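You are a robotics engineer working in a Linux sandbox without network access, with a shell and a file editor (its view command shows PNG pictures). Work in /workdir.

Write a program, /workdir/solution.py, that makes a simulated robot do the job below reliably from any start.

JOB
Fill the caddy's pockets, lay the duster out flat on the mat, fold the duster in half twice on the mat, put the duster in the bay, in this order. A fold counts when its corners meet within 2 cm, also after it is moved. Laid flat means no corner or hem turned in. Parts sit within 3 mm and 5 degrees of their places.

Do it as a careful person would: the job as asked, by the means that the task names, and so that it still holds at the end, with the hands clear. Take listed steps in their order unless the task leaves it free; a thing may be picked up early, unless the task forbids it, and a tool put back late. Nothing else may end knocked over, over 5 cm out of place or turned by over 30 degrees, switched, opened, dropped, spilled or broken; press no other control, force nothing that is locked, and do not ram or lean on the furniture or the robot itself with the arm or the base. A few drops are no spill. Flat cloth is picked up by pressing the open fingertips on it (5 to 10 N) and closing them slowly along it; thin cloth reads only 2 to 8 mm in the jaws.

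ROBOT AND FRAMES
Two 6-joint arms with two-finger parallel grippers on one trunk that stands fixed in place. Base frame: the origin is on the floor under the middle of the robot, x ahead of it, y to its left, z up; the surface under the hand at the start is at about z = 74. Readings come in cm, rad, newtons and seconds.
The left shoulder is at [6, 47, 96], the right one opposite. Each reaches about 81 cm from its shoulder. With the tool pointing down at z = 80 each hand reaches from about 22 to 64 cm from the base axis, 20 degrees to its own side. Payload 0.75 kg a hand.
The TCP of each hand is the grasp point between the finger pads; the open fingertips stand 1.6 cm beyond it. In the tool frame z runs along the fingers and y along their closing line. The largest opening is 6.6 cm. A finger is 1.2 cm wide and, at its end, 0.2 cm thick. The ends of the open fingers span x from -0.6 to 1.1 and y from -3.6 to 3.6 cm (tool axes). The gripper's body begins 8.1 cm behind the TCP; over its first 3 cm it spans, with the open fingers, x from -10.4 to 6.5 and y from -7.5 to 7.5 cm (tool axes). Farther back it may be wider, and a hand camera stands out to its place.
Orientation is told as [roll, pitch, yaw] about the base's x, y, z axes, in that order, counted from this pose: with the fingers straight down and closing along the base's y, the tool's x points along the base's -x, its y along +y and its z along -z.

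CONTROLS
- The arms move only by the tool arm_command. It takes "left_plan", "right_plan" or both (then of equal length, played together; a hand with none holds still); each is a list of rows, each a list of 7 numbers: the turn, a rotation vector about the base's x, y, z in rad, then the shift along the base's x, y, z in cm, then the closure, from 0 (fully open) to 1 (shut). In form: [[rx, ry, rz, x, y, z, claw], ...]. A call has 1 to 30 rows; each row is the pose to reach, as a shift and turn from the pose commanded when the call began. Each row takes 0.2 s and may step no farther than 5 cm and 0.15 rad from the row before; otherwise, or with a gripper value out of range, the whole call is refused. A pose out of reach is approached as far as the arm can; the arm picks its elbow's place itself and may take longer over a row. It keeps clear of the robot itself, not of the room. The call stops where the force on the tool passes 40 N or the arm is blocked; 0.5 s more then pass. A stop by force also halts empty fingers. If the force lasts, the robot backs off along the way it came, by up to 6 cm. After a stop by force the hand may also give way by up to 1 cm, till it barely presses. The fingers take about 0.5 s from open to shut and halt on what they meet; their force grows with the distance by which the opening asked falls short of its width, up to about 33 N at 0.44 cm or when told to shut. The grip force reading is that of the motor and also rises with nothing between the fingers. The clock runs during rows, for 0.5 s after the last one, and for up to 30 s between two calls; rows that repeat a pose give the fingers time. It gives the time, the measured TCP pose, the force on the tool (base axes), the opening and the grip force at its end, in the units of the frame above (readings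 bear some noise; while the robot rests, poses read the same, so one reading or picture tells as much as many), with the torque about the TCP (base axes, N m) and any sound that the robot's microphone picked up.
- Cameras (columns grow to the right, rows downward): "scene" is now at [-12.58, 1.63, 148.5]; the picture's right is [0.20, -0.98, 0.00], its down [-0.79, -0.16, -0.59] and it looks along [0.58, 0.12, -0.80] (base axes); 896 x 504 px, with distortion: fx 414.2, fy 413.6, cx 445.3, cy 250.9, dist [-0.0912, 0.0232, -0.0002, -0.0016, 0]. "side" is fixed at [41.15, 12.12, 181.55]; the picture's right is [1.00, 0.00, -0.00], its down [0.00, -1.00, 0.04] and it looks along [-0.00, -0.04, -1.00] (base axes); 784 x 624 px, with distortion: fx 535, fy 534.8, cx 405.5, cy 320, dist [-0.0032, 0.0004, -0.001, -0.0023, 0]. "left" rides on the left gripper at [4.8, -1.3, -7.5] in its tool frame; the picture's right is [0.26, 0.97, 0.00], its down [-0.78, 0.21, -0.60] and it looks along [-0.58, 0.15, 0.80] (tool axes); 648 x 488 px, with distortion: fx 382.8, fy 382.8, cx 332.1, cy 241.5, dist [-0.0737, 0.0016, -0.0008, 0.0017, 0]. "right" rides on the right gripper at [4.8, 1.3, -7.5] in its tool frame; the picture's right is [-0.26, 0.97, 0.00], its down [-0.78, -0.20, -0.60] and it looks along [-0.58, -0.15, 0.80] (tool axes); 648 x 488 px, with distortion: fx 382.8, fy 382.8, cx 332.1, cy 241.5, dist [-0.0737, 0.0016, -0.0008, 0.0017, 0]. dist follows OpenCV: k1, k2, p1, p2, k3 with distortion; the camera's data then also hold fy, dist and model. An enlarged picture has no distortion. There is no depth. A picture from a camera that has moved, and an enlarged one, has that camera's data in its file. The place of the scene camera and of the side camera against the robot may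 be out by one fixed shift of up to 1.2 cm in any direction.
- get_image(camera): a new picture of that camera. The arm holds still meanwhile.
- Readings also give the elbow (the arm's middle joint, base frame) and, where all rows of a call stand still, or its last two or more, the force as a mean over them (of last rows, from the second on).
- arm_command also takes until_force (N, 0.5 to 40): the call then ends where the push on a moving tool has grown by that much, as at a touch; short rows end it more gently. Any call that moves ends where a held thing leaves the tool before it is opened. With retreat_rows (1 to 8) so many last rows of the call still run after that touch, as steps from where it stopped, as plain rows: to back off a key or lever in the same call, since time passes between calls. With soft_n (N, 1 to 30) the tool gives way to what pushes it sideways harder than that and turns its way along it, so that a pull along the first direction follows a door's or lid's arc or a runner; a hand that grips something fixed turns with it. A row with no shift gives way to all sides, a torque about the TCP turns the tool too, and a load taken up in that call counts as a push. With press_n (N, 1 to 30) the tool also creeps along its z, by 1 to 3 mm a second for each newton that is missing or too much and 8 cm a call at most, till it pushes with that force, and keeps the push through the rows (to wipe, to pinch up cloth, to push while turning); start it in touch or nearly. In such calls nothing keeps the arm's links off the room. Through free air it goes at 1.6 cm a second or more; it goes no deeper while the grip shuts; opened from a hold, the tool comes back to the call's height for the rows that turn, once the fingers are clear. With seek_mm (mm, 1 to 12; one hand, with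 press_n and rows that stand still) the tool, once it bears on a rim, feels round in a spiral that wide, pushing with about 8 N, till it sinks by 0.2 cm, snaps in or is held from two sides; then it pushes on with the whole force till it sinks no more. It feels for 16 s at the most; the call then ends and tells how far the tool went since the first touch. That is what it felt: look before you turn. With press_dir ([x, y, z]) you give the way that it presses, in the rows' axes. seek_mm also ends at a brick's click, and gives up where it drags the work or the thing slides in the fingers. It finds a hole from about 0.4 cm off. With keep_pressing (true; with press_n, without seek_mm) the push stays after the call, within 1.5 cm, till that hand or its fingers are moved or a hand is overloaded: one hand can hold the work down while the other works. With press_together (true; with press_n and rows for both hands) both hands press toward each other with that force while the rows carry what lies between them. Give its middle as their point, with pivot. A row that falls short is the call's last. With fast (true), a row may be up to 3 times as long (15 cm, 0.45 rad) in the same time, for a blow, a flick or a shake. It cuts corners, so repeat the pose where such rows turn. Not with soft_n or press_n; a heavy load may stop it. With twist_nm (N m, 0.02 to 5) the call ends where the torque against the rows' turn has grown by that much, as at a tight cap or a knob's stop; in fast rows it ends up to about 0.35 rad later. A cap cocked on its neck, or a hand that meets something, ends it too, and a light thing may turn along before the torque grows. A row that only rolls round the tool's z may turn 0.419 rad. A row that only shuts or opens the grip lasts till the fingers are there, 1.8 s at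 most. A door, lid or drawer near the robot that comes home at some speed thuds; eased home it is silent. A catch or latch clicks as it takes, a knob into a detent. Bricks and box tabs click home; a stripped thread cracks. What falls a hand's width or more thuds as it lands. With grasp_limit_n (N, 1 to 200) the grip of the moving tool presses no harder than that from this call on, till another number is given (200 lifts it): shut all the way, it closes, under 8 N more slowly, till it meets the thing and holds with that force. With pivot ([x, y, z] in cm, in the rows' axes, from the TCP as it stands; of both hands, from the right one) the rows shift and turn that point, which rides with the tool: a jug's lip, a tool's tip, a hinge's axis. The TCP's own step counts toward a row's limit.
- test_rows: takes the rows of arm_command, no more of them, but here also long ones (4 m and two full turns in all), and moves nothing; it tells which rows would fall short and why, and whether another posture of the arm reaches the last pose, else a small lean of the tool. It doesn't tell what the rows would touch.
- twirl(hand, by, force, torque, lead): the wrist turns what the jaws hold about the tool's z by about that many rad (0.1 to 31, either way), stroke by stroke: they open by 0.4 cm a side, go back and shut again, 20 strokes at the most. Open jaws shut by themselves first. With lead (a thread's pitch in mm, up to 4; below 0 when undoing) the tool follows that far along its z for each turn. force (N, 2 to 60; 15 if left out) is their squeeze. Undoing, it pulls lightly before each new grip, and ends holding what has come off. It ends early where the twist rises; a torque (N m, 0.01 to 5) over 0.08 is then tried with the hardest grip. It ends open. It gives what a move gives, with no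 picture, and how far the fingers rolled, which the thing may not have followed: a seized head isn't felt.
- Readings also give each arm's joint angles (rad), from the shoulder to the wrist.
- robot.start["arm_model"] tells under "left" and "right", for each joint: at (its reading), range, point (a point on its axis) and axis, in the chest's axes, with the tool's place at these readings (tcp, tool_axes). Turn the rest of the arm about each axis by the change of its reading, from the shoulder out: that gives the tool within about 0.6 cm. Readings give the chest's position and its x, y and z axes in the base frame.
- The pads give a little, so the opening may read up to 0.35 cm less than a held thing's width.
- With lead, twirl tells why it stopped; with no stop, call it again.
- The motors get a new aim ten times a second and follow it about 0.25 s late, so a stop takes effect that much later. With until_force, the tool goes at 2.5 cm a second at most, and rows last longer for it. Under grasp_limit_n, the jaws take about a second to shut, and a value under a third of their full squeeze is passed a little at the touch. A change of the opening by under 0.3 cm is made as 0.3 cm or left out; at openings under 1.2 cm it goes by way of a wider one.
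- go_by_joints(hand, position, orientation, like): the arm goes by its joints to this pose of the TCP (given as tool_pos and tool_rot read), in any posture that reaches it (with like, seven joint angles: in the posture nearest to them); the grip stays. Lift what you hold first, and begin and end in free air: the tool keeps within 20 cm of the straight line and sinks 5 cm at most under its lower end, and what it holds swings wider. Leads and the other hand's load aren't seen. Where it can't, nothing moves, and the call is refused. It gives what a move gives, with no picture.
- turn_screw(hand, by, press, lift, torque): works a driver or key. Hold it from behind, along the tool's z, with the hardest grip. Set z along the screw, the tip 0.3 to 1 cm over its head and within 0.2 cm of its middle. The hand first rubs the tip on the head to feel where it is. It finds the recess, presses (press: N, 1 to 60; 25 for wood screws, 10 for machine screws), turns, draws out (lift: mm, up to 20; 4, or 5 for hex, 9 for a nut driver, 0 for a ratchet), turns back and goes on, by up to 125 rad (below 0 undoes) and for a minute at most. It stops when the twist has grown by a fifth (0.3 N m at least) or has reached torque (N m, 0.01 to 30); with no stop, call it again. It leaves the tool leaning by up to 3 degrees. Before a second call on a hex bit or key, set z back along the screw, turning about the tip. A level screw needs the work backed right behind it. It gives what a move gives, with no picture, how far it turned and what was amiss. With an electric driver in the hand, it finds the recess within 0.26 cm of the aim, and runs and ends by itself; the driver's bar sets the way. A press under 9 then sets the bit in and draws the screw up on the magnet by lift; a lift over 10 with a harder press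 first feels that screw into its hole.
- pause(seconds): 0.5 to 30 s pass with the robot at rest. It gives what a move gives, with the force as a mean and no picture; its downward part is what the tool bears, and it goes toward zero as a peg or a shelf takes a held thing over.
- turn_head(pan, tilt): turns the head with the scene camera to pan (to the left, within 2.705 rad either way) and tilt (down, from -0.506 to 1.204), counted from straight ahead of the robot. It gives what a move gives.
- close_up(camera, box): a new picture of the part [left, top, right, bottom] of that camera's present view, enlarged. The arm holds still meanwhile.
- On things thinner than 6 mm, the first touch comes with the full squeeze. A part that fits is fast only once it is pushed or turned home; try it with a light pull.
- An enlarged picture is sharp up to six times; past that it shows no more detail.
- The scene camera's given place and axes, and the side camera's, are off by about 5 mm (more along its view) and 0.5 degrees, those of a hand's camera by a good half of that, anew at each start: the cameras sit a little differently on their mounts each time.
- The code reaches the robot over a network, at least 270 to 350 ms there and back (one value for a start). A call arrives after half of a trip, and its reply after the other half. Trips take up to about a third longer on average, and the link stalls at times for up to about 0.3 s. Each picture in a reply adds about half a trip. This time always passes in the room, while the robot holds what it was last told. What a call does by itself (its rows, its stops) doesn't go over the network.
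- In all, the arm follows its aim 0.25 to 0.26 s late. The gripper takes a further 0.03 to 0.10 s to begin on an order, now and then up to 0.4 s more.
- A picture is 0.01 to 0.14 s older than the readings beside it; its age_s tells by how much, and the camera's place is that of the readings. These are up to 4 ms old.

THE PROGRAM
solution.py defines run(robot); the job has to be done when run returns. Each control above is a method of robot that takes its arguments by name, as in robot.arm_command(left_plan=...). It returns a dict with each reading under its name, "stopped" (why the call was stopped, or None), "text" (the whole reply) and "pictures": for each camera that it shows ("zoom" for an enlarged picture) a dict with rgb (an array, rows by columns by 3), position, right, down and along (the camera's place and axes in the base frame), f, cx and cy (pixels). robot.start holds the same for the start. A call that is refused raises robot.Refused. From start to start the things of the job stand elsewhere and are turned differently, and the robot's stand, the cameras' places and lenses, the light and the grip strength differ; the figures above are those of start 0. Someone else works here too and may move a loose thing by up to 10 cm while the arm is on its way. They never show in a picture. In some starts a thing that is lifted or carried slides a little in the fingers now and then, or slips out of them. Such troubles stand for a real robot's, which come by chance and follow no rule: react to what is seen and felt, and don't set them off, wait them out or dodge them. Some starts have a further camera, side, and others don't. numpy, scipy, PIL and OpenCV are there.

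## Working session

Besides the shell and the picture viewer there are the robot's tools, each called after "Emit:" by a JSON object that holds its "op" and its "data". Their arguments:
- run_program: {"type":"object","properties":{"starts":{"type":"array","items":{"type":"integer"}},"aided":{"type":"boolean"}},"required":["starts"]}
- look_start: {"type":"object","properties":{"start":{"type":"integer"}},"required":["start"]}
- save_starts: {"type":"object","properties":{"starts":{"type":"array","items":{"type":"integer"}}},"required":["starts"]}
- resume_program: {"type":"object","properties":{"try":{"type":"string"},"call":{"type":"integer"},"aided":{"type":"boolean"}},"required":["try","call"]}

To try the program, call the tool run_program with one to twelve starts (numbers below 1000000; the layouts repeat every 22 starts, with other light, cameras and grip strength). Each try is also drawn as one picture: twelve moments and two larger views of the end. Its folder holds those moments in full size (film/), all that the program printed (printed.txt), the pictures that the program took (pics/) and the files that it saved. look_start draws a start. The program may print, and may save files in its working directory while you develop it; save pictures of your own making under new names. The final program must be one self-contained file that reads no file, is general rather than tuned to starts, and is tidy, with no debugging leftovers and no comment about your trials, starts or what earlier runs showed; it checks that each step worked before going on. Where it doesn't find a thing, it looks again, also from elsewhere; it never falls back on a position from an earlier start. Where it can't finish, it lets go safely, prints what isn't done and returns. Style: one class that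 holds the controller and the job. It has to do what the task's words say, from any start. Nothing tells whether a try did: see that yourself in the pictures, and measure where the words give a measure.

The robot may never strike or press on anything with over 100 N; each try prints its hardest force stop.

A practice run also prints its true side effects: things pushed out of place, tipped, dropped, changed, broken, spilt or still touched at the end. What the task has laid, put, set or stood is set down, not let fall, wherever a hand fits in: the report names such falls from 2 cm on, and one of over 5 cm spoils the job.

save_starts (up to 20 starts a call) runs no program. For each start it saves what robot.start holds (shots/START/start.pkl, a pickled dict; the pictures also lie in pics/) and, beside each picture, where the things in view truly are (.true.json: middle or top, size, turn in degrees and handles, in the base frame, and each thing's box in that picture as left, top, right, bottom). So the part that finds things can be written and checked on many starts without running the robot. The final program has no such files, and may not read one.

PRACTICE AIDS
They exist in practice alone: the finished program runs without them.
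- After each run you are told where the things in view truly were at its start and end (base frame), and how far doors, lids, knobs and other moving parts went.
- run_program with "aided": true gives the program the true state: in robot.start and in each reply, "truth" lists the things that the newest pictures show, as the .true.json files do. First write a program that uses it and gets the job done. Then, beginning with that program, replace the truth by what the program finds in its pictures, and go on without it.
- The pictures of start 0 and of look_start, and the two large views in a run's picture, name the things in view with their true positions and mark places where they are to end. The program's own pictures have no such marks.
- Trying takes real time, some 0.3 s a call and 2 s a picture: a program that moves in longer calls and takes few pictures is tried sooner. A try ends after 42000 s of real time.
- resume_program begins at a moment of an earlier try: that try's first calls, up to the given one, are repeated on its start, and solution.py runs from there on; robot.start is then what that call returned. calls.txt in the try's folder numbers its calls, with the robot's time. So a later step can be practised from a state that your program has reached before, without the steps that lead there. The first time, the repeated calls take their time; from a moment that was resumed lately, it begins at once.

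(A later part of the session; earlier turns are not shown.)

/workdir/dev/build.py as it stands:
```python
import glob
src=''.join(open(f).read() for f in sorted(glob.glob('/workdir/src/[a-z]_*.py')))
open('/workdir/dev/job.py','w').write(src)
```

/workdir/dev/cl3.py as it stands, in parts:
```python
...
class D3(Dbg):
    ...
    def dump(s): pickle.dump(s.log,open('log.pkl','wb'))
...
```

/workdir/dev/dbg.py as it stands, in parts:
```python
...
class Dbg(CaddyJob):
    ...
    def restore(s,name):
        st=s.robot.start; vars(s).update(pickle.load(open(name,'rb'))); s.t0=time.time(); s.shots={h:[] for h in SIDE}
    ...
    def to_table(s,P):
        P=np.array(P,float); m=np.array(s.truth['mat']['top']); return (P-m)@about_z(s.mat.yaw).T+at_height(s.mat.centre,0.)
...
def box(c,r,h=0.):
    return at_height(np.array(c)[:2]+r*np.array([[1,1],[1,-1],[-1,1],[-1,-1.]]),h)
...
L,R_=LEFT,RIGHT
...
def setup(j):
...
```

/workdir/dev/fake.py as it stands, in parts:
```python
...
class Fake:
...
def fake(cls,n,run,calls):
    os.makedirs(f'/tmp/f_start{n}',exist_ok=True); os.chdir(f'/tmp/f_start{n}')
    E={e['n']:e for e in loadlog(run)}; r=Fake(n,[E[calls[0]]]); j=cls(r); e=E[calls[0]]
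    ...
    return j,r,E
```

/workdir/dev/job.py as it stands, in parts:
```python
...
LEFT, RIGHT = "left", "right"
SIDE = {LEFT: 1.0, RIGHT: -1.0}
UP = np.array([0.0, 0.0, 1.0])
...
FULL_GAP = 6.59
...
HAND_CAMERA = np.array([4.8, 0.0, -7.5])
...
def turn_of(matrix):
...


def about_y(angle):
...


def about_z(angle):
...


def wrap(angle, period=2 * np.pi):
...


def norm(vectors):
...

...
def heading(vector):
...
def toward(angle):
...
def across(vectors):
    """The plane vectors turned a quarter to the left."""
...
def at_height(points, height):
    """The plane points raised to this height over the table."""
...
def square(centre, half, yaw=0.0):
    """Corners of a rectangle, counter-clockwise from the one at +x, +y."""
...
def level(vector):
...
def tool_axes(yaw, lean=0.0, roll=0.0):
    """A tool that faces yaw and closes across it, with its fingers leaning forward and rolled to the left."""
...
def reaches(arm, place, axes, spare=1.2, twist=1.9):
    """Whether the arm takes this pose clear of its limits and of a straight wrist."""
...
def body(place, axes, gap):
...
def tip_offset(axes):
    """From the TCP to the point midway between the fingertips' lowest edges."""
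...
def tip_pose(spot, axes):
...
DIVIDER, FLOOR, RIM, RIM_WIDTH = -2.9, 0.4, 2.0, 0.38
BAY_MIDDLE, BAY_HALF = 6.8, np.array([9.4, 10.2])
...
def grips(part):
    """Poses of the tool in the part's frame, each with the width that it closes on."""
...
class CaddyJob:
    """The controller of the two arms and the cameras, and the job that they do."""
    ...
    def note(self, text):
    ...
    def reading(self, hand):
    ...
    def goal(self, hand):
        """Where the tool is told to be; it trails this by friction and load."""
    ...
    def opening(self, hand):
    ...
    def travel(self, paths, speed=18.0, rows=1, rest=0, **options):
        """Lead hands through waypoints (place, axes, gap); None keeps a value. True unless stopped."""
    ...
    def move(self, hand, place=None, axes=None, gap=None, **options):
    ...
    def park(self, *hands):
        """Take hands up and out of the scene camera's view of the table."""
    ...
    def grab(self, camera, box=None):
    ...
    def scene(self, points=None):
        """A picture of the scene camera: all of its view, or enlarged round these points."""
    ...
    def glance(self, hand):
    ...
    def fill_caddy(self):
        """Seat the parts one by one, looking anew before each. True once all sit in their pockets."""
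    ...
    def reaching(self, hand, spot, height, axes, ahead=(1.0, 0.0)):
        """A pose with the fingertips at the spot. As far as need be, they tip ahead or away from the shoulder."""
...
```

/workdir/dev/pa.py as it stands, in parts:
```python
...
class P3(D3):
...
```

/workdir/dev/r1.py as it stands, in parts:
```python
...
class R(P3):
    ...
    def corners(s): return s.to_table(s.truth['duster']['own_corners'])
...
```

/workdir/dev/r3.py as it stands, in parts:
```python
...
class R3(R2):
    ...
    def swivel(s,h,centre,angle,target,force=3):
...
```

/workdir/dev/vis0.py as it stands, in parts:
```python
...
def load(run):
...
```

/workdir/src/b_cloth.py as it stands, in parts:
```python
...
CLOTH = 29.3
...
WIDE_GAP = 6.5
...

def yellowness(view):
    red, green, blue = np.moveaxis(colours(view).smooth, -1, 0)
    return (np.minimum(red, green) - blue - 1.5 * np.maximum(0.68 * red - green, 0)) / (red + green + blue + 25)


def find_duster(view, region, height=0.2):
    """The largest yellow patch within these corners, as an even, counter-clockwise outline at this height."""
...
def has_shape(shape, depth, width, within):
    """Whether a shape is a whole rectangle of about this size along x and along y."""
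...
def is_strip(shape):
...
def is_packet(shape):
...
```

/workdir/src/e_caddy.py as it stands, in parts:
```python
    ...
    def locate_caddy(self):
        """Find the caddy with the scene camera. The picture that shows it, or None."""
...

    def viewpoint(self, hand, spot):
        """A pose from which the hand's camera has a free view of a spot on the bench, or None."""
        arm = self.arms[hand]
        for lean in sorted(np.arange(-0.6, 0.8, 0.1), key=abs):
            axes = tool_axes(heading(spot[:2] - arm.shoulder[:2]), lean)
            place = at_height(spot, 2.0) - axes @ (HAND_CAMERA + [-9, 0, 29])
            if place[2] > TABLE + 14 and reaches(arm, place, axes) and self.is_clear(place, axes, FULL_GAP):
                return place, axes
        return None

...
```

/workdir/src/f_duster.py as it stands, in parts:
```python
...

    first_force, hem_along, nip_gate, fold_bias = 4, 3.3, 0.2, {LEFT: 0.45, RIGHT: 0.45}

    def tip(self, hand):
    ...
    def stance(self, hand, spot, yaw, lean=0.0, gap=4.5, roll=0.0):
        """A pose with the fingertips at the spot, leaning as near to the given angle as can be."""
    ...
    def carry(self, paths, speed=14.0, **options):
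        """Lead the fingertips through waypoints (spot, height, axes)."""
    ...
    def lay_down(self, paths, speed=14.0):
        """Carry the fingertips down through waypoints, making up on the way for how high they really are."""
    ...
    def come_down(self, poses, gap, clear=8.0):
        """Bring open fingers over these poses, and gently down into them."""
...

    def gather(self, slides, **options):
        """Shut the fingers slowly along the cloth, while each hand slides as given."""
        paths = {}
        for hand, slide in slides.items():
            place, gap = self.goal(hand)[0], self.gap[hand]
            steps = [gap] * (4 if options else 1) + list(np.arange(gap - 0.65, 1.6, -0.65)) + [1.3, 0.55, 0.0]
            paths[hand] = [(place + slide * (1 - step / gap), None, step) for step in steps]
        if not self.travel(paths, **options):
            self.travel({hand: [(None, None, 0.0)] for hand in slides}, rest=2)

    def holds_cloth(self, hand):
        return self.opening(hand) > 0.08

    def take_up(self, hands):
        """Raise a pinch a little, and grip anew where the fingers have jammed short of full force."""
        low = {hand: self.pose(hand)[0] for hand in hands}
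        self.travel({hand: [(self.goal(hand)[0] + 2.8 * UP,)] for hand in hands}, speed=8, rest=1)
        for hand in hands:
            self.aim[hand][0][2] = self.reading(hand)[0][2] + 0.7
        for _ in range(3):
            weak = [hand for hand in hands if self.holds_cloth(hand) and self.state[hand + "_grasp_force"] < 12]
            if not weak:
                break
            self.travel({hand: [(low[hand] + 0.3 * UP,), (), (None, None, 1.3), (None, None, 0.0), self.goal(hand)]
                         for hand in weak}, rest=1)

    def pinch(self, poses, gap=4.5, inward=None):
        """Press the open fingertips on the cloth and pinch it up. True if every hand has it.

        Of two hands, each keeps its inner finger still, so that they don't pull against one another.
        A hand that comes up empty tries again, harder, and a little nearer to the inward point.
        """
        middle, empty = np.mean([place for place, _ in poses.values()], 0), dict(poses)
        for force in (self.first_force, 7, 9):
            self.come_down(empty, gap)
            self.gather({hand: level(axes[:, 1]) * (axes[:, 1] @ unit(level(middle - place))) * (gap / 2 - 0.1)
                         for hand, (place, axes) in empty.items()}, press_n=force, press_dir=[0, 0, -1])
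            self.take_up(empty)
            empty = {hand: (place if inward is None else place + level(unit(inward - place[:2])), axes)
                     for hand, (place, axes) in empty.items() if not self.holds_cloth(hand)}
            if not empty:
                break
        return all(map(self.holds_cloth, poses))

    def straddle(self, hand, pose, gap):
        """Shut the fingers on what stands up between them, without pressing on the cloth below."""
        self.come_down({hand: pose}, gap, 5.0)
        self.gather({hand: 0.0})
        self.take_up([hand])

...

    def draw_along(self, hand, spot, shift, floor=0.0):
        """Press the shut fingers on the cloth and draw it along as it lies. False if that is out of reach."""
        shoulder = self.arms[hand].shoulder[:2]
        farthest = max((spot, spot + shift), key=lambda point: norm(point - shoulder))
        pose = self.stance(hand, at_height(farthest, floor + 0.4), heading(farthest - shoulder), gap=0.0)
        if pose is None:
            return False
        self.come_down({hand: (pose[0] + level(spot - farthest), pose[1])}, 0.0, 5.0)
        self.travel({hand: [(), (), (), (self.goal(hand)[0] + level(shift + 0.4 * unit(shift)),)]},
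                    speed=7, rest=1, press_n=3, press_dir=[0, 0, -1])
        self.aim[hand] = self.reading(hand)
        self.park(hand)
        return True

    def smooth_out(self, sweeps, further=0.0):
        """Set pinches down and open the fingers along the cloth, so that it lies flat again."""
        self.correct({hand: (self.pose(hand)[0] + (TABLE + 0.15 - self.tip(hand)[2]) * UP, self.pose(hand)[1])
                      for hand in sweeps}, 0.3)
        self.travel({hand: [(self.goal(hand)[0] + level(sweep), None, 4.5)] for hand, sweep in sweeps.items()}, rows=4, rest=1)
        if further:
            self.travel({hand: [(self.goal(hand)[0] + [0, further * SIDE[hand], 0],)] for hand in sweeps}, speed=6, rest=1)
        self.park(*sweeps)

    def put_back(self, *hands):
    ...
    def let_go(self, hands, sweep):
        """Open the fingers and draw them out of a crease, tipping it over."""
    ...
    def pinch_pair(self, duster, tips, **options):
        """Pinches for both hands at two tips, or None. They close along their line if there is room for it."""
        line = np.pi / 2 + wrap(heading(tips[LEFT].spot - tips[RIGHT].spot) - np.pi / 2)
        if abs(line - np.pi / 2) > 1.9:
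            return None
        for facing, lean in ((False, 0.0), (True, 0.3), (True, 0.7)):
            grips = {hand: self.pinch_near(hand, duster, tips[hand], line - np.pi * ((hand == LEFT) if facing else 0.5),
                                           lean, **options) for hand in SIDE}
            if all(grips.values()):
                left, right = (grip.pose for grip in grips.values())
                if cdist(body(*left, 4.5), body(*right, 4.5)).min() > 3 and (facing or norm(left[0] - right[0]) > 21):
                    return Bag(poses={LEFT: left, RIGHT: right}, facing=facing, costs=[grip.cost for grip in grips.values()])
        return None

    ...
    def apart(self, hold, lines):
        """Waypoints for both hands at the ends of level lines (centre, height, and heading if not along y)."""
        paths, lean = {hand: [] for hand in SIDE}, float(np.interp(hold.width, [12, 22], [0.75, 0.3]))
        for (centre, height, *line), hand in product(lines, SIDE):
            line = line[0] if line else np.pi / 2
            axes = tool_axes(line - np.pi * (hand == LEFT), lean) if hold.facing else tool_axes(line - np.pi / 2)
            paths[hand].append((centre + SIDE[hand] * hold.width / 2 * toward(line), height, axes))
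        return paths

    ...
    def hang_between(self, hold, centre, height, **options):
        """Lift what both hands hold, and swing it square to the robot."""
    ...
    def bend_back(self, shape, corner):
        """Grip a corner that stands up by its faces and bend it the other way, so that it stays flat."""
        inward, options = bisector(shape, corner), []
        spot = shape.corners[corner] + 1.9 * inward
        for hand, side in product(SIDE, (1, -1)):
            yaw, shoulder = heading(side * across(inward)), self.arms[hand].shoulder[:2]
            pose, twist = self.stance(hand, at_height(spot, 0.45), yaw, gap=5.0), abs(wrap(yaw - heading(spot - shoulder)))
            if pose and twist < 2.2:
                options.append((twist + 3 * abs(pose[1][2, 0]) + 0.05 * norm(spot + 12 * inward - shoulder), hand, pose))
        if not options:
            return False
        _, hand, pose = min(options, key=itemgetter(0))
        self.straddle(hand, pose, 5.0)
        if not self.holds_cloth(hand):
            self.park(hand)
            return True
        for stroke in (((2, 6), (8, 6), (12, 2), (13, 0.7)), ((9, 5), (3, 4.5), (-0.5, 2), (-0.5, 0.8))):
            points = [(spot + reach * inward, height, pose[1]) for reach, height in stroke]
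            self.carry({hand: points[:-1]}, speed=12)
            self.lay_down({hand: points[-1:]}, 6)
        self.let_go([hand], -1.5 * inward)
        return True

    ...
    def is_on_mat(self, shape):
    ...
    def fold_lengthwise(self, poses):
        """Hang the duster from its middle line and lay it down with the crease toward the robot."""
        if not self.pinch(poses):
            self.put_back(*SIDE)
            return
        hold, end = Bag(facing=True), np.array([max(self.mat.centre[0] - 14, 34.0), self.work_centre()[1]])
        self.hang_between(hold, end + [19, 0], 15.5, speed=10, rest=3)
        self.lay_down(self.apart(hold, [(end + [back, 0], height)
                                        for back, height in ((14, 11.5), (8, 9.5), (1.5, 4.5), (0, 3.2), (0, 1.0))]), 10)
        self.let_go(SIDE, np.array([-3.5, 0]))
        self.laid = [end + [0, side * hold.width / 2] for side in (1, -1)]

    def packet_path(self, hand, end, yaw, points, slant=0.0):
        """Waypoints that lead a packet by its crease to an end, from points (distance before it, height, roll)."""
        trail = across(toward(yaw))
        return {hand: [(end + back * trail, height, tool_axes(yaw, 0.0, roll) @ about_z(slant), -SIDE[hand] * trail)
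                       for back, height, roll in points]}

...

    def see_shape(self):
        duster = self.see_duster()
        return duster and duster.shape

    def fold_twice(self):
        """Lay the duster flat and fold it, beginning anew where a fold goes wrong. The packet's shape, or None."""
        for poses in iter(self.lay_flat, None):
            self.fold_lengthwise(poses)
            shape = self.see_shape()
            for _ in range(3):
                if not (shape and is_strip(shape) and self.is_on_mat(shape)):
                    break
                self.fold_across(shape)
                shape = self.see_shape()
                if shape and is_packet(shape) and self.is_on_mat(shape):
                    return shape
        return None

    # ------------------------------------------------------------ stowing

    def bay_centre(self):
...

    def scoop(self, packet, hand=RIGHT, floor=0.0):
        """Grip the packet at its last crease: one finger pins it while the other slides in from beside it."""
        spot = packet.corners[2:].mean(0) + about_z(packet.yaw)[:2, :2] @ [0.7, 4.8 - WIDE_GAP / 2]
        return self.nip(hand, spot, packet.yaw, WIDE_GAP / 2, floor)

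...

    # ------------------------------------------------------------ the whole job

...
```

```bash
cd /workdir; cat > /tmp/ed.py <<'E'
import re
p='/workdir/src/f_duster.py'; s=open(p).read()
def cut(a,b,new):
    global s
    i=s.index(a); k=s.index(b,i); s=s[:i]+new+s[k:]
def rep(a,b):
    global s
    assert s.count(a)==1,(a,s.count(a)); s=s.replace(a,b)
rep("first_force, hem_along, nip_gate, fold_bias = 4, 3.3, 0.2, {LEFT: 0.45, RIGHT: 0.45}","first_force, hem_along, ridge_bias, fold_bias = 4, 3.3, 0.3, {LEFT: 0.55, RIGHT: 0.55}")
cut("    def gather(","    def holds_cloth(",'''    def gather(self, slides, stride=0.65, lead=0, **options):
        """Shut the fingers slowly along the cloth, while each hand slides as given, so many rows ahead of them."""
        paths = {}
        for hand, slide in slides.items():
            place, gap = self.goal(hand)[0], self.gap[hand]
            steps = [gap] * (4 if options else 1) + list(np.arange(gap - stride, 1.58, -stride)) + [1.3, 0.55, 0.0]
            paths[hand] = [(place + slide * (1 - later / gap), None, step)
                           for step, later in zip(steps, steps[lead:] + [0.0] * lead)]
        if not self.travel(paths, **options):
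            self.travel({hand: [(None, None, 0.0)] for hand in slides}, rest=2)

''')
rep("    def take_up(",'''    def holds_four_plies(self, hand):
        return 0.28 < self.opening(hand) < 0.66

    def take_up(''')
rep("""                         for hand, (place, axes) in empty.items()}, press_n=force, press_dir=[0, 0, -1])""","""                         for hand, (place, axes) in empty.items()}, **pressing(force))""")
cut("    def straddle(","    def draw_along(",'''    def straddle(self, poses):
        """Shut the fingers on what stands up between them, without pressing on the cloth below."""
        self.come_down(poses, 5.0, 6.0)
        self.gather({hand: 0.0 for hand in poses})
        self.take_up(poses)

    def raise_ridge(self, hand, spot, yaw, gap, force):
        """Rest the wide-open fingers on the cloth and narrow them to this gap, so that a ridge is left standing."""
        pose = self.stance(hand, at_height(spot, 0.4), yaw, gap=WIDE_GAP)
        if pose is None:
            return False
        self.come_down({hand: pose}, WIDE_GAP, 5.0)
        steps = np.r_[[WIDE_GAP] * 3, np.linspace(WIDE_GAP, gap, 8)]
        self.travel({hand: [(None, None, step) for step in steps]}, rest=1, **pressing(force))
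        self.aim[hand] = self.reading(hand)
        self.travel({hand: [(pose[0] + 0.8 * UP,), (pose[0] + 1.5 * UP, None, gap + 2), (pose[0] + 7 * UP,)]}, speed=9)
        return True

''')
rep("speed=7, rest=1, press_n=3, press_dir=[0, 0, -1])","speed=7, rest=1, **pressing(3))")
rep("    def smooth_out(",'''    def swivel(self, start, end, angle):
        """Press the open fingers on folded cloth and turn it as it lies, while they go from start to end."""
        hand = min(SIDE, key=lambda hand: norm(np.array([start, end]) - self.arms[hand].shoulder[:2]).max())
        yaw = heading(start - self.arms[hand].shoulder[:2]) - angle / 2
        self.come_down({hand: tip_pose(at_height(start, 0.4), tool_axes(yaw))}, WIDE_GAP, 5.0)
        place, axes = self.goal(hand)
        path = [(place + level(part * (end - start)), about_z(part * angle) @ axes) for part in np.linspace(0.25, 1, 4)]
        self.travel({hand: [(), (), (), *path]}, speed=5, rest=1, **pressing(3))
        self.aim[hand] = self.reading(hand)
        self.park(hand)

    def quarter_turn(self, shape, way, centre):
        """Turn folded cloth by a quarter, to the left if the way is 1, and bring it to this centre. Its new shape."""
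        angle = way * np.pi / 2 - shape.yaw
        for _ in range(5):
            step, yaw = np.clip(1.12 * angle, -1, 1), shape.yaw
            self.swivel(shape.centre, centre, step)
            shape = self.see_shape()
            if shape is None:
                break
            angle -= 0.7 * step + wrap(shape.yaw - yaw - 0.7 * step, np.pi / 2)
            if abs(angle) < 0.2 and norm(shape.centre - centre) < 2.2:
                return shape
        return None

    def smooth_out(''')
rep("return Bag(poses={LEFT: left, RIGHT: right}, facing=facing, costs=[grip.cost for grip in grips.values()])",
    "return Bag(poses={LEFT: left, RIGHT: right}, facing=facing, roll=0.0,\n                               costs=[grip.cost for grip in grips.values()])")
rep("toward(line), height, axes))","toward(line), height, about_y(-hold.roll) @ axes))")
rep("self.straddle(hand, pose, 5.0)","self.straddle({hand: pose})")
rep("hold, end = Bag(facing=True), np.array(","hold, end = Bag(facing=True, roll=0.0), np.array(")
cut("    def packet_path(","    def see_shape(",'''    def mat_hand(self):
        return LEFT if self.mat.centre[1] > 0 else RIGHT

    def strip_centre(self):
        """The place on the mat for the strip lying along x: as near between the arms as a hand can turn it."""
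        hand, x = self.mat_hand(), max(self.mat.centre[0] - 2.4, 41.0)
        shoulder = self.arms[hand].shoulder
        nearest = abs(shoulder[1]) - np.sqrt(57.5 ** 2 - (x - shoulder[0]) ** 2)
        return np.array([x, SIDE[hand] * max(abs(self.mat.centre[1]) - 9.5, nearest)])

    def grip_across(self, strip):
        """Take the strip, which lies along x, by its middle line. True if both hands have both its layers.

        Only at the crease does a pinch raise both layers. So a ridge is begun there and carried on
        toward the open side, and then the hands take it by its ends.
        """
        ends = {LEFT: strip.corners[:2].mean(0), RIGHT: strip.corners[2:].mean(0)}
        line, near = heading(ends[LEFT] - ends[RIGHT]), self.mat_hand()
        yaws = {hand: line - np.pi * (hand == LEFT) for hand in SIDE}
        ends = {hand: ends[hand] - self.ridge_bias * across(toward(line)) for hand in SIDE}
        raised = all(self.raise_ridge(near, ends[near] + inward * toward(yaws[near]), yaws[near], gap, force)
                     for inward, gap, force in ((1.3, 1.3, 4), (8.5, 2.2, 3)))
        self.park(near)
        if not raised:
            return False
        self.straddle({hand: tip_pose(at_height(ends[hand] + 2.3 * toward(yaws[hand]), 0.75), tool_axes(yaws[hand], 0.75))
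                       for hand in SIDE})
        if not all(map(self.holds_four_plies, SIDE)):
            self.put_back(*SIDE)
            return False
        return True

    def fold_across(self):
        """Hang the strip from its middle line and lay it down with the new crease toward the robot."""
        hold, y = Bag(facing=True, roll=0.0), self.strip_centre()[1]
        self.hang_between(hold, np.array([54.0, y]), 15.5, speed=10, rest=3)
        for x, height, hold.roll in ((53, 12.8, 0.2), (45, 10.8, 0.3), (37.5, 1.5, 0.2), (34, 1.2, 0.12)):
            self.lay_down(self.apart(hold, [(np.array([x, y]), height)]), 10)
        self.let_go(SIDE, np.array([-3.5, 0]))
        self.laid = [np.array([34.0, y + side * hold.width / 2]) for side in (1, -1)]

''')
cut("    def fold_twice(","    # ------------------------------------------------------------ stowing",'''    def fold_strip(self, strip):
        """Turn the strip so that both hands reach across it, and fold it in half. The shape that it then has."""
        shape = self.quarter_turn(strip, -SIDE[self.mat_hand()], self.strip_centre())
        for _ in range(3):
            if not (shape and has_shape(shape, CLOTH - 1, CLOTH / 2, 3.5)):
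                break
            if self.grip_across(shape):
                self.fold_across()
            shape = self.see_shape()
        return shape

    def fold_twice(self):
        """Lay the duster flat and fold it, beginning anew where a fold goes wrong. The packet's shape, or None."""
        for poses in iter(self.lay_flat, None):
            self.fold_lengthwise(poses)
            shape = self.see_shape()
            if shape and is_strip(shape) and self.is_on_mat(shape):
                shape = self.fold_strip(shape)
                if shape and is_packet(shape) and self.is_on_mat(shape):
                    return shape
        return None

''')
cut("    def scoop(","    # ------------------------------------------------------------ the whole job",'''    def scoop(self, packet):
        """Grip the packet at its last crease: one finger pins it while the other slides in. True with all layers."""
        gap, inward = 4.1, across(toward(packet.yaw))
        pose = self.stance(RIGHT, at_height(packet.corners[2:].mean(0) + 0.75 * inward, 0.4), packet.yaw, gap=gap, roll=0.05)
        if pose is None:
            return False
        self.come_down({RIGHT: pose}, gap, 5.0)
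        self.gather({RIGHT: level(gap / 2 * inward)}, 0.5, 1, **pressing(3))
        self.take_up([RIGHT])
        if self.opening(RIGHT) < 0.28:
            self.lay_down({RIGHT: [(self.tip(RIGHT), 1.2, pose[1])]}, 6)
            self.let_go([RIGHT], -2.0 * inward)
            return False
        return True

    def lay_in_bay(self, packet):
        """Lead the packet low over the bench, so that its layers keep together, and into the bay."""
        yaw, start = heading(self.caddy[1][:, 0]), self.tip(RIGHT)[:2]
        end, back = self.bay_centre() + about_z(yaw)[:2, :2] @ [0.6, -5.7], across(toward(yaw))
        self.carry({RIGHT: [(start + [0.2 * (end[0] - start[0]), -3], 4.0, tool_axes(packet.yaw, 0.0, 0.3), back),
                            ([end[0], max(start[1] - 14, end[1] + 25)], 6.0, tool_axes(yaw, 0.0, 0.6), back)]}, speed=10)
        self.lay_down({RIGHT: [(end + before * back, height, tool_axes(yaw, 0.0, 0.6), back)
                               for before, height in ((20, 7.0), (8, 7.0), (2.5, 4.6), (0, 1.7))]}, 9)
        self.let_go([RIGHT], -2.0 * back)

    def see_in_bay(self):
        """The duster in the bay as the hand's camera shows it between the fingers, or None."""
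        bay, yaw = self.bay_centre(), heading(self.caddy[1][:, 0])
        self.move(RIGHT, *self.viewpoint(RIGHT, bay, (-13.5, -3, 33)), FULL_GAP, speed=22, rest=3)
        return find_duster(self.glance(RIGHT), square(bay + toward(yaw), BAY_HALF + 2, yaw), FLOOR + 0.4)

    def is_stowed(self):
        """Whether the folded duster lies within the bay. One that touches a wall is drawn to the middle first."""
        for over in (-0.4, 0.0, 0.5):
            duster = self.see_in_bay()
            if not (duster and is_packet(duster.shape)):
                break
            if (np.abs((duster.outline - self.bay_centre()) @ self.caddy[1][:2, :2]) - BAY_HALF).max() < over:
                return True
            self.draw_along(RIGHT, duster.centre, self.bay_centre() - duster.centre, FLOOR)
        return False

    def stow(self, shape):
        """Turn the packet's last crease toward the caddy and put it in the bay. True once it lies there."""
        shape = self.quarter_turn(shape, 1, np.minimum(self.strip_centre(), [44.0, 6.5]))
        for _ in range(4):
            if not (shape and is_packet(shape)):
                break
            if self.locate_caddy() and self.scoop(shape):
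                self.lay_in_bay(shape)
                stowed = self.is_stowed()
                self.park(RIGHT)
                if stowed:
                    return True
            shape = self.see_shape()
        return False

''')
open(p,'w').write(s)
p='/workdir/src/e_caddy.py'; s=open(p).read()
rep("def viewpoint(self, hand, spot):","def viewpoint(self, hand, spot, sight=(-9, 0, 29)):")
rep("(HAND_CAMERA + [-9, 0, 29])","(HAND_CAMERA + sight)")
open(p,'w').write(s)
p='/workdir/src/b_cloth.py'; s=open(p).read()
rep("def yellowness(view):",'''def pressing(force):
    """The options of a move that bears down on the cloth with this force."""
    return {"press_n": force, "press_dir": [0, 0, -1]}


def yellowness(view):''')
open(p,'w').write(s)
E
python3 /tmp/ed.py && python3 dev/build.py; grep -n "press_n" src/*.py; cat dev/cl3.py; sed -n 1,82p dev/dbg.py
```

```text
src/b_cloth.py:16:    return {"press_n": force, "press_dir": [0, 0, -1]}
from dbg import *
import job
class D3(Dbg):
    def play(s,rows,o):
        ok=super().play(rows,o)
        if 'short' in s.state['text']: s.note('   SHORT',' | '.join(l for l in s.state['text'].split('\n') if 'short' in l)[:300])
        return ok
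    def take_up(s,hs):
        super().take_up(hs); s.note('  up',*[f"{h[0]} {s.tip(h)} o={s.opening(h)} g={s.state[h+'_grasp_force']}" for h in hs])
    def come_down(s,poses,*a):
        super().come_down(poses,*a)
        for h,(p,R) in poses.items(): s.plan.setdefault(h,p+tip_offset(R)); s.plan.setdefault(h+'y',R[:,1])
        s.dump()
        s.note('  at',*[f"{h[0]} e={s.pose(h)[0]-p} lean={np.degrees(np.arcsin(-R[2,0])):.0f} F={s.state[h+'_wrist_force'][2]}" for h,(p,R) in poses.items()])
    def smooth_out(s,hs,*a):
        s.note('  down',*[f"{h[0]} {s.tip(h)} o={s.opening(h)}" for h in hs]); super().smooth_out(hs,*a)
    def pull_taut(s,hold,*a):
        super().pull_taut(hold,*a); s.note('  width %.1f'%hold.width)
    def best_pair(s,*a):
        b=super().best_pair(*a); s.note('pair',b and (round(b.merit,2),b.way)); return b
    def see_duster(s):
        d=super().see_duster(); s.plan={}
        if d is None: s.note('LOOK none'); return d
        s.log[-1]['plan']=s.plan; s.log[-1]['laid']=s.laid; s.log[-1]['tag']='duster'; s.dump()
        r=d.shape; t=s.truth.get('duster'); x=''
        if t:
            C=np.array(t['own_corners']); D=norm(C[:,None]-C[None]); x=f'true {t["lies_open"]} top {t["top_z"]-74:.1f} {[round(float(D[i,k]),1) for i,k in((0,1),(1,2),(2,3),(3,0),(0,2),(1,3))]}'
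        s.note(f'LOOK {d.area/CLOTH**2:.2f} at',r.centre-s.mat.centre,r.sides,'%.0f'%np.degrees(r.yaw),r.blunt,'%.2f %.2f'%(r.stray,r.skew),x); s.save(f's{s.n}.pkl'); return d
    def dump(s): pickle.dump(s.log,open('log.pkl','wb'))
    def save(s,name):
        for v in s.frame.values(): v.maps.clear()
        pickle.dump({k:v for k,v in vars(s).items() if k not in('robot','out','log','shots')},open(name,'wb'))
import sys,time,pickle,os
from job import *
np.set_printoptions(precision=2, suppress=True, linewidth=200)
cv2.setNumThreads(1)
class Dbg(CaddyJob):
    def __init__(s,robot):
        s.out=open('log.txt','w'); s.n=0; s.t0=time.time(); s.truth={}; s.log=[]; s.tag=None
        st=robot.start
        if 'arm_model' not in st:
            s.robot=robot; return
        s.keep(st); super().__init__(robot)
    def keep(s,r):
        for t in r.get('truth') or []: s.truth[t['name']]=t
    def call(s,c,**k):
        r=super().call(c,**k); s.n+=1; s.keep(r)
        if r.get('stopped') and 'until_force' not in k: s.note('   STOPPED '+str(r['stopped']))
        if c in('get_image','close_up'):
            P=next(iter(r['pictures'].values()))
            s.log.append(dict(n=s.n,cam=k['camera'],tag=s.tag,pic={a:b for a,b in P.items() if a!='rgb'},read={a:b for a,b in s.state.items() if a not in('pictures','text','truth')},truth=dict(s.truth),fix=s.scene_fix,arms={h:Bag(**vars(a)) for h,a in s.arms.items()},mat=s.mat,gap=dict(s.gap)))
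            pickle.dump(s.log,open('log.pkl','wb'))
        return r
    def note(s,*a): print(f"[{s.n}|p{len(s.log)}|t{s.state['t']:.0f}|r{time.time()-s.t0:.0f}]",*a,file=s.out,flush=True)
    def show(s,tag,*hs):
        s.note(tag,*(f"{h[0]}: p={s.pose(h)[0]} e={s.pose(h)[0]-s.goal(h)[0]} F={s.state[h+'_wrist_force']} o={s.opening(h)} g={s.state[h+'_grasp_force']}" for h in hs))
    def side(s,pts):
        w=s.frame['side']; px=project(w,pts).reshape(-1,2); size=np.array(w.rgb.shape[1::-1])
        lo=np.clip(px.min(0),0,size-40); hi=np.clip(px.max(0),lo+39,size)
        return s.grab('side',[int(v) for v in np.r_[lo,hi]])
    def save(s,name=None):
        d={k:v for k,v in vars(s).items() if k not in('robot','out','log','shots')}
        pickle.dump(d,open(name or f'state{s.n}.pkl','wb')); s.note('saved state')
    def restore(s,name):
        st=s.robot.start; vars(s).update(pickle.load(open(name,'rb'))); s.t0=time.time(); s.shots={h:[] for h in SIDE}
    def off(s):
        "table frame minus true frame, at the mat"
        return np.r_[s.mat.centre-np.array(s.truth['mat']['top'][:2]),0]
    def to_table(s,P):
        P=np.array(P,float); m=np.array(s.truth['mat']['top']); return (P-m)@about_z(s.mat.yaw).T+at_height(s.mat.centre,0.)
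    def dus(s,tag=''):
        d=s.truth['duster']; s.note('duster',tag,d['own_corners'],'open',d['lies_open'],'top',d['top_z']); return s.to_table(d['own_corners'])
def box(c,r,h=0.):
    return at_height(np.array(c)[:2]+r*np.array([[1,1],[1,-1],[-1,1],[-1,-1.]]),h)
def loadlog(run):
    import glob
    run=sorted(glob.glob(f'/workdir/runs/{run}' if 'start' in run else f'/workdir/runs/{run}*'))[0]
    log=pickle.load(open(run+'/log.pkl','rb')); fs=[f for f in sorted(glob.glob(run+'/pics/*.png'),key=lambda f:int(os.path.basename(f).split('_')[0])) if not os.path.basename(f).startswith('000')]
    for e,f in zip(log,fs[len(fs)-len(log):] if 0<len(fs)-len(log)<3 else fs): e['file']=f
    return log
def getview(e):
    v=view_of({**e['pic'],'rgb':cv2.imread(e['file'])[:,:,::-1].copy()}); h=e['cam']
    if h=='scene': return posed(v,v.place+e['fix'][1],e['fix'][0]@v.axes)
    if h=='side': return v
    return hand_view(e['arms'][h],Bag(view=v,reading=getread(e,h)))
def getread(e,h): return np.array(e['read'][h+'_tool_pos']),Rotation.from_euler('xyz',e['read'][h+'_tool_rot']).as_matrix()@DOWNWARD
def getpose(e,h): return true_pose(e['arms'][h],*getread(e,h))
def totable(e,P):
    m=np.array(e['truth']['mat']['top']); return (np.array(P,float)-m)@about_z(e['mat'].yaw).T+at_height(e['mat'].centre,0.)
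L,R_=LEFT,RIGHT
def start_no(): 
    import re
    return int(re.search(r'start(\d+)',os.getcwd()).group(1))
def setup(j):
    f=f'/workdir/cache/{start_no()}.pkl'; os.makedirs('/workdir/cache',exist_ok=True)
    j.park(L,R_)
    if os.path.exists(f):
        j.mat,j.scene_fix,errs,j.frame['scene']=pickle.load(open(f,'rb')); j.call('turn_head',pan=-0.1,tilt=0.9)
        for h in SIDE: j.arms[h].errors=errs[h]
    else:
        assert j.find_table()
        for h in (R_,L):
            j.tag='cal'; ok=j.calibrate(h); a=j.arms[h].errors
            j.note(h,ok,len(j.shots[h]),'%.2f'%j.refit_arm(h),np.degrees(a[:6]),a[6:12],np.degrees(a[12:])); j.park(h)
        j.frame['scene'].maps.clear()
        pickle.dump((j.mat,j.scene_fix,{h:j.arms[h].errors for h in SIDE},j.frame['scene']),open(f,'wb'))
    j.tag=None
def guarded(cls,body):
    def run(robot):
        import traceback
        j=cls(robot)
        try: body(j)
        except Exception: traceback.print_exc(file=j.out); j.out.flush(); print('EXC')
    return run
```

```bash
cd /workdir; cat > dev/u1.py <<'E'
from pa import *
import traceback
class U(P3):
    limit=6500; plan={}; far=None; done=False
    def has_time(s): return time.time()-s.t0<s.limit
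    def corners(s): return s.to_table(s.truth['duster']['own_corners'])
    def spread_of(s): C=s.corners(); return norm(C[:,None]-C[None]).max()
    def err1(s,tag):
        C=s.corners(); E=[C[b]-C[a] for a,b in zip(s.far,s.near)]; s.log[-1]['err']=(tag,s.far,s.near); s.dump(); s.note('ERR',tag,*E,'top %.1f'%(s.truth['duster']['top_z']-74)); return max(map(norm,E))
    def err4(s,tag):
        "layers bottom to top, from the bottom one"
        C=s.corners(); o=C[s.order[0]]; s.log[-1]['err']=(tag,s.far,s.near); s.log[-1]['order']=s.order; s.dump()
        s.note('ERR',tag,'max %.1f'%s.spread_of(),'top %.1f'%(s.truth['duster']['top_z']-74),*[(C[k]-o)[:2] for k in s.order[1:]])
    def pic(s,tag,c,h=0.):
        s.tag='probe '+tag; s.scene(np.vstack([box(c,15,0.),box(c,11,h+1)])); s.err4(tag); s.tag=None
    def mid(s): return (s.tip(L)+s.tip(R_))[:2]/2
    def pinch(s,poses,*a,**k):
        ok=super().pinch(poses,*a,**k)
        if not ok: s.note('MISSED')
        return ok
    def open_further(s,d,passes): k=super().open_further(d,passes); s.note('PASS',k); return k
    def draw_along(s,h,spot,shift,*a):
        ok=super().draw_along(h,spot,shift,*a); s.note('PASS',h,spot-s.mat.centre,shift,'draw' if ok else 'nodraw'); return ok
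    def fold_lengthwise(s,poses):
        s.note('FOLD1',s.fold_bias); C=s.corners(); o=np.argsort(-C[:,0]); s.far=sorted(o[:2],key=lambda k:-C[k,1]); s.near=sorted(o[2:],key=lambda k:-C[k,1])
        a,b=(1,0) if s.mat_hand()==L else (0,1); s.order=[s.far[a],s.near[a],s.near[b],s.far[b]]
        super().fold_lengthwise(poses); s.pending='fold1'
    pending=None
    def see_shape(s):
        sh=super().see_shape(); tag,s.pending=s.pending,None
        if tag=='fold1': s.err1(tag); s.note('  strip',sh and (is_strip(sh),s.is_on_mat(sh)))
        elif tag: s.err4(tag)
        if tag=='fold2':
            s.note('  packet',sh and (is_packet(sh),s.is_on_mat(sh))); s.on_mat=s.spread_of()
            if s.spread_of()<7: s.hand_look(sh.centre,tag)
            if s.spread_of()>3 and is_packet(sh): s.note('  REJECTED by truth'); sh.stray=9
        return sh
    def hand_look(s,c,tag):
        h=s.mat_hand(); s.move(h,*s.viewpoint(h,c,(-13.5,3*SIDE[h],33)),FULL_GAP,speed=22,rest=3); s.tag='pkh '+tag; e=find_duster(s.glance(h),square(c,13),.4); s.tag=None; s.err4('hand'); s.park(h)
        if e: s.note('  hand',e.shape.sides,e.shape.blunt,'%.2f %.2f'%(e.shape.stray,e.shape.skew))
    def swivel(s,*a): s.note('swivel',*a); super().swivel(*a); s.pending='turned'
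    def straddle(s,P):
        if len(P)>1: s.pic('ridge',np.mean([p for p,_ in P.values()],0))
        super().straddle(P)
        if len(P)>1: s.pic('held',s.mid()); s.tag='hand held'; s.grab(R_ if s.mat_hand()==L else L); s.tag=None
    def grip_across(s,sh):
        s.note('FOLD2',s.ridge_bias); ok=super().grip_across(sh); s.note('  GRIP',ok); s.pending='nogrip'; return ok
    def hang_between(s,hold,c,z,**k):
        super().hang_between(hold,c,z,**k)
        if hold.width<14 and z<16: s.pic('hang',c,12.); s.note('   H',s.tip(R_)[2]-s.corners()[s.order,2],'width %.1f'%hold.width)
    def fold_across(s): super().fold_across(); s.pending='fold2'
    def scoop(s,p):
        ok=super().scoop(p); s.note('SCOOP',ok); s.pic('scoop',p.centre); s.pending='after scoop'; return ok
    def see_in_bay(s):
        s.tag='bay'; d=super().see_in_bay(); s.tag=None; s.err4('bay')
        if d: s.note('  bay',d.shape.sides,d.shape.blunt,'%.2f %.2f'%(d.shape.stray,d.shape.skew),is_packet(d.shape),d.centre-s.bay_centre(),'%.0f'%np.degrees(d.shape.yaw),'over %.1f'%(np.abs((d.outline-s.bay_centre())@s.caddy[1][:2,:2])-BAY_HALF).max(),'true',np.array(s.truth['duster']['centre'][:2])-s.truth['bay']['top'][:2] if 'bay' in s.truth else '')
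        return d
    def cycle(s):
        for bad in range(3):
            try:
                for p in iter(s.fold_twice,None):
                    if s.stow(p): s.pic('end',s.bay_centre()); s.note('RESULT mat %.1f bay %.1f'%(s.on_mat,s.spread_of())); return
                break
            except Exception:
                traceback.print_exc(file=s.out); s.out.flush(); s.travel({h:[(None,None,4.)] for h in SIDE}); s.park(*SIDE)
        s.note('RESULT none')
STARTS=[0,1,3,5,6,7,8,9,10,13,14,16]
def main(j):
    setup(j); j.note('PARTS',j.fill_caddy()); j.cycle()
def test(j):
    j.restore('/workdir/runs/052_start9/s227.pkl'); j.n=0; j.log=[]
    for k in('first_force','hem_along','limit','fold_bias'): vars(j).pop(k,None)
    j.limit=900; j.cycle()
E
cat > /tmp/t6.py <<'E'
import sys; sys.path.insert(0,'/workdir/dev')
from fake import *
from u1 import *
for n in [0,1,7,6,14,9,10]:
    r=Fake(n,[]); os.makedirs(f'/tmp/f_start{n}',exist_ok=True); os.chdir(f'/tmp/f_start{n}'); j=CaddyJob(r)
    j.mat,j.scene_fix,errs,_=pickle.load(open(f'/workdir/cache/{n}.pkl','rb'))
    for h in SIDE: j.arms[h].errors=errs[h]
    j.caddy=(at_height(j.mat.centre+[-.8,-46.5],0.),np.eye(3)); c=j.strip_centre(); m=j.mat_hand()
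    print(n,j.mat.centre,c,[j.arms[h].shoulder for h in SIDE])
    for d in (6,-1.2):
        p=j.stance(m,at_height(c+[0,SIDE[m]*d],.4),-SIDE[m]*np.pi/2,gap=6.5); print('  ridge lean',p and np.arcsin(-p[1][2,0]).round(2),end='')
    print('  straddle',[reaches(j.arms[h],*tip_pose(at_height(c+[0,5*SIDE[h]],.75),tool_axes(-SIDE[h]*np.pi/2,.75))) for h in SIDE])
    hold=Bag(facing=True,width=10.8,roll=0.)
    for x,z,hold.roll in ((54,15.5,0),(53,12.8,.2),(45,10.8,.3),(37.5,1.5,.2),(34,1.2,.12)):
        P=j.apart(hold,[(np.array([x,c[1]]),z)]); Q={h:j.reaching(h,*P[h][0]) for h in SIDE}
        print('   ',x,[(round(float(norm(turn_of(Q[h][1]@P[h][0][2].T))),2),round(float(norm(Q[h][0]+tip_offset(Q[h][1])-at_height(*P[h][0][:2]))),1)) for h in SIDE],'%.1f'%cdist(body(*Q[L],0.),body(*Q[R_],0.)).min(),end='')
    t=np.minimum(c,[44,6.5]); p=j.stance(R_,at_height(t+[0,-6.6],.4),0.,gap=4.1,roll=.05); print('\n  scoop lean',p and np.arcsin(-p[1][2,0]).round(2),'view',j.viewpoint(R_,j.bay_centre(),(-13.5,-3,33))[0], j.viewpoint(m,np.array([40,c[1]]),(-13.5,-3,33))[0])
E
python3 /tmp/t6.py; cat > /tmp/t7.py <<'E'
import sys; sys.path.insert(0,'/workdir/dev')
from fake import *
from u1 import *
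j,r,E=fake(U,9,'077_start9',[13]); j.caddy=pickle.load(open('/workdir/runs/077_start9/s13.pkl','rb'))['caddy']; j.far=[0,1]; j.near=[3,2]; j.order=[0,3,2,1]
sh=j.see_shape(); j.quarter_turn(sh,1,j.strip_centre()); j.grip_across(sh); j.fold_across(); r.pics=[E[58]]; sh=j.see_shape(); j.scoop(sh); j.lay_in_bay(sh); r.pics=[E[76]]; print(j.is_stowed())
print(''.join(l.split(']',1)[1][:190].rstrip()+'\n' for l in open('log.txt') if not any(w in l for w in('saved','quad','LOOK','pair','at r','turned'))))
E
python3 /tmp/t7.py
```

```text
0 [50.9  18.12] [48.5   8.62] [array([ 6.01, 47.01, 96.  ]), array([  6.01, -46.99,  96.  ])]
  ridge lean -0.02  ridge lean -0.02  straddle [True, True]
    54 [(0.0, 0.0), (0.15, 0.0)] 5.1    53 [(0.0, 0.0), (0.0, 0.0)] 5.1    45 [(0.0, 0.0), (0.0, 0.0)] 5.1    37.5 [(0.0, 0.0), (0.0, 0.0)] 5.1    34 [(0.0, 0.0), (0.0, 0.0)] 5.1
  scoop lean 0.04 view [ 47.7  -28.55 101.5 ] [ 36.48  17.12 101.5 ]
1 [49.1 13.6] [46.7  6.4] [array([ 5.99, 47.01, 96.  ]), array([  5.99, -46.99,  96.  ])]
  ridge lean -0.02  ridge lean -0.02  straddle [True, True]
    54 [(0.0, 0.0), (0.15, 0.0)] 5.1    53 [(0.0, 0.0), (0.0, 0.0)] 5.1    45 [(0.0, 0.0), (0.0, 0.0)] 5.1    37.5 [(0.0, 0.0), (0.0, 0.0)] 5.1    34 [(0.0, 0.0), (0.0, 0.0)] 5.1
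  scoop lean 0.16 view [ 45.91 -32.41 101.5 ] [ 36.71  15.   101.5 ]
7 [50.77  7.99] [48.37  8.14] [array([ 5.99, 47.  , 96.01]), array([  5.99, -47.  ,  96.01])]
  ridge lean -0.02  ridge lean -0.02  straddle [True, True]
    54 [(0.0, 0.0), (0.15, 0.0)] 5.1    53 [(0.0, 0.0), (0.0, 0.0)] 5.1    45 [(0.0, 0.0), (0.0, 0.0)] 5.1    37.5 [(1.72, 32.3), (0.0, 0.0)] 12.4    34 [(1.69, 31.8), (0.0, 0.0)] 12.1
  scoop lean 0.1 view [ 47.7  -36.98 101.5 ] [ 36.53  16.66 101.5 ]
6 [45.07  8.57] [42.67  2.69] [array([ 6.  , 46.98, 95.99]), array([  6.  , -47.02,  95.99])]
  ridge lean -0.02  ridge lean -0.02  straddle [True, True]
    54 [(0.0, 0.0), (0.0, 0.0)] 5.1    53 [(0.0, 0.0), (0.0, 0.0)] 5.1    45 [(0.0, 0.0), (0.0, 0.0)] 5.1    37.5 [(0.0, 0.0), (0.0, 0.0)] 5.1    34 [(0.0, 0.0), (0.0, 0.0)] 5.1
  scoop lean -0.02 view [ 41.95 -36.71 101.5 ] [ 37.08  11.42 101.5 ]
14 [41.34  3.73] [41.    1.37] [array([ 6.01, 47.  , 96.  ]), array([  6.01, -47.  ,  96.  ])]
  ridge lean -0.02  ridge lean -0.02  straddle [True, True]
    54 [(0.0, 0.0), (0.0, 0.0)] 5.1    53 [(0.0, 0.0), (0.0, 0.0)] 5.1    45 [(0.0, 0.0), (0.0, 0.0)] 5.1    37.5 [(0.0, 0.0), (0.0, 0.0)] 5.1    34 [(0.0, 0.0), (0.0, 0.0)] 5.1
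  scoop lean -0.02 view [ 38.38 -40.67 101.5 ] [ 37.21  10.14 101.5 ]
9 [39.68 -6.  ] [41.   -1.38] [array([ 6.01, 46.99, 96.01]), array([  6.01, -47.01,  96.01])]
  ridge lean -0.02  ridge lean 0.04  straddle [True, True]
    54 [(0.0, 0.0), (0.0, 0.0)] 5.1    53 [(0.0, 0.0), (0.0, 0.0)] 5.1    45 [(0.0, 0.0), (0.0, 0.0)] 5.1    37.5 [(0.0, 0.0), (0.0, 0.0)] 5.1    34 [(0.0, 0.0), (0.0, 0.0)] 5.1
  scoop lean -0.02 view [ 37.47 -48.34 101.5 ] [ 32.4   -6.57 101.5 ]
10 [ 43.66 -11.29] [41.26 -1.79] [array([ 5.98, 47.  , 96.01]), array([  5.98, -47.  ,  96.01])]
  ridge lean -0.02  ridge lean 0.1  straddle [True, True]
    54 [(0.0, 0.0), (0.0, 0.0)] 5.1    53 [(0.0, 0.0), (0.0, 0.0)] 5.1    45 [(0.0, 0.0), (0.0, 0.0)] 5.1    37.5 [(0.0, 0.0), (0.0, 0.0)] 5.1    34 [(0.0, 0.0), (0.0, 0.0)] 5.1
  scoop lean -0.02 view [ 41.94 -52.79 101.5 ] [ 32.37  -6.94 101.5 ]
False
 swivel [40.87 -2.89] [41.   -1.38] 1.0
 swivel [40.87 -2.89] [41.   -1.38] 1.0
 swivel [40.87 -2.89] [41.   -1.38] 1.0
 swivel [40.87 -2.89] [41.   -1.38] 1.0
 swivel [40.87 -2.89] [41.   -1.38] 1.0
 FOLD2 0.3
 ERR ridge max 29.5 top 1.6 [-0.3  0.7] [29.  -0.6] [29.2 -0.8]
   at l e=[ 0. -0.  0.] lean=43 F=-1.1 r e=[-0. -0.  0.] lean=43 F=0.3
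   up l [41.54  2.2  77.55] o=0.4 g=30 r [40.84 -7.98 77.55] o=0.4 g=30
 ERR held max 29.5 top 1.6 [-0.3  0.7] [29.  -0.6] [29.2 -0.8]
   GRIP True
 ERR hang max 29.5 top 1.6 [-0.3  0.7] [29.  -0.6] [29.2 -0.8]
    H [14.69 14.59 14.59 14.69] width 11.0
 ERR fold2 max 1.5 top 1.9 [-0.  -0.9] [-1.3 -0.2] [-0.9  0.1]
   packet (True, True)
 ERR hand max 1.5 top 1.9 [-0.  -0.9] [-1.3 -0.2] [-0.9  0.1]
   hand [15.46 15.3  13.85 15.61] [1.35 0.18 0.66 0.23] 1.17 0.16
   up r [ 39.63 -11.28  77.2 ] o=0.4 g=30
 SCOOP True
 ERR scoop max 1.5 top 1.9 [-0.  -0.9] [-1.3 -0.2] [-0.9  0.1]
 ERR bay max 4.1 top 2.7 [-0.2 -0.9] [-2.51 -3.19] [-0.7  0.1]
   bay [15.47 16.58 15.46 14.83] [1.6  1.58 1.58 0.07] 1.65 0.09 True [0.13 2.27] -3 over 0.6 true [-0.5  1.7]
 PASS right [  5.94 -44.16] [-0.13 -2.27] draw
 ERR bay max 4.1 top 2.7 [-0.2 -0.9] [-2.51 -3.19] [-0.7  0.1]
   bay [15.46 16.58 15.47 14.84] [1.6  1.57 1.58 0.07] 1.65 0.09 True [0.15 2.37] -3 over 0.6 true [-0.5  1.7]
 PASS right [  5.96 -44.07] [-0.15 -2.37] draw
 ERR bay max 4.1 top 2.7 [-0.2 -0.9] [-2.51 -3.19] [-0.7  0.1]
   bay [15.46 16.58 15.47 14.84] [1.6  1.57 1.58 0.07] 1.65 0.09 True [0.15 2.37] -3 over 0.6 true [-0.5  1.7]
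 PASS right [  5.96 -44.07] [-0.15 -2.37] draw
```

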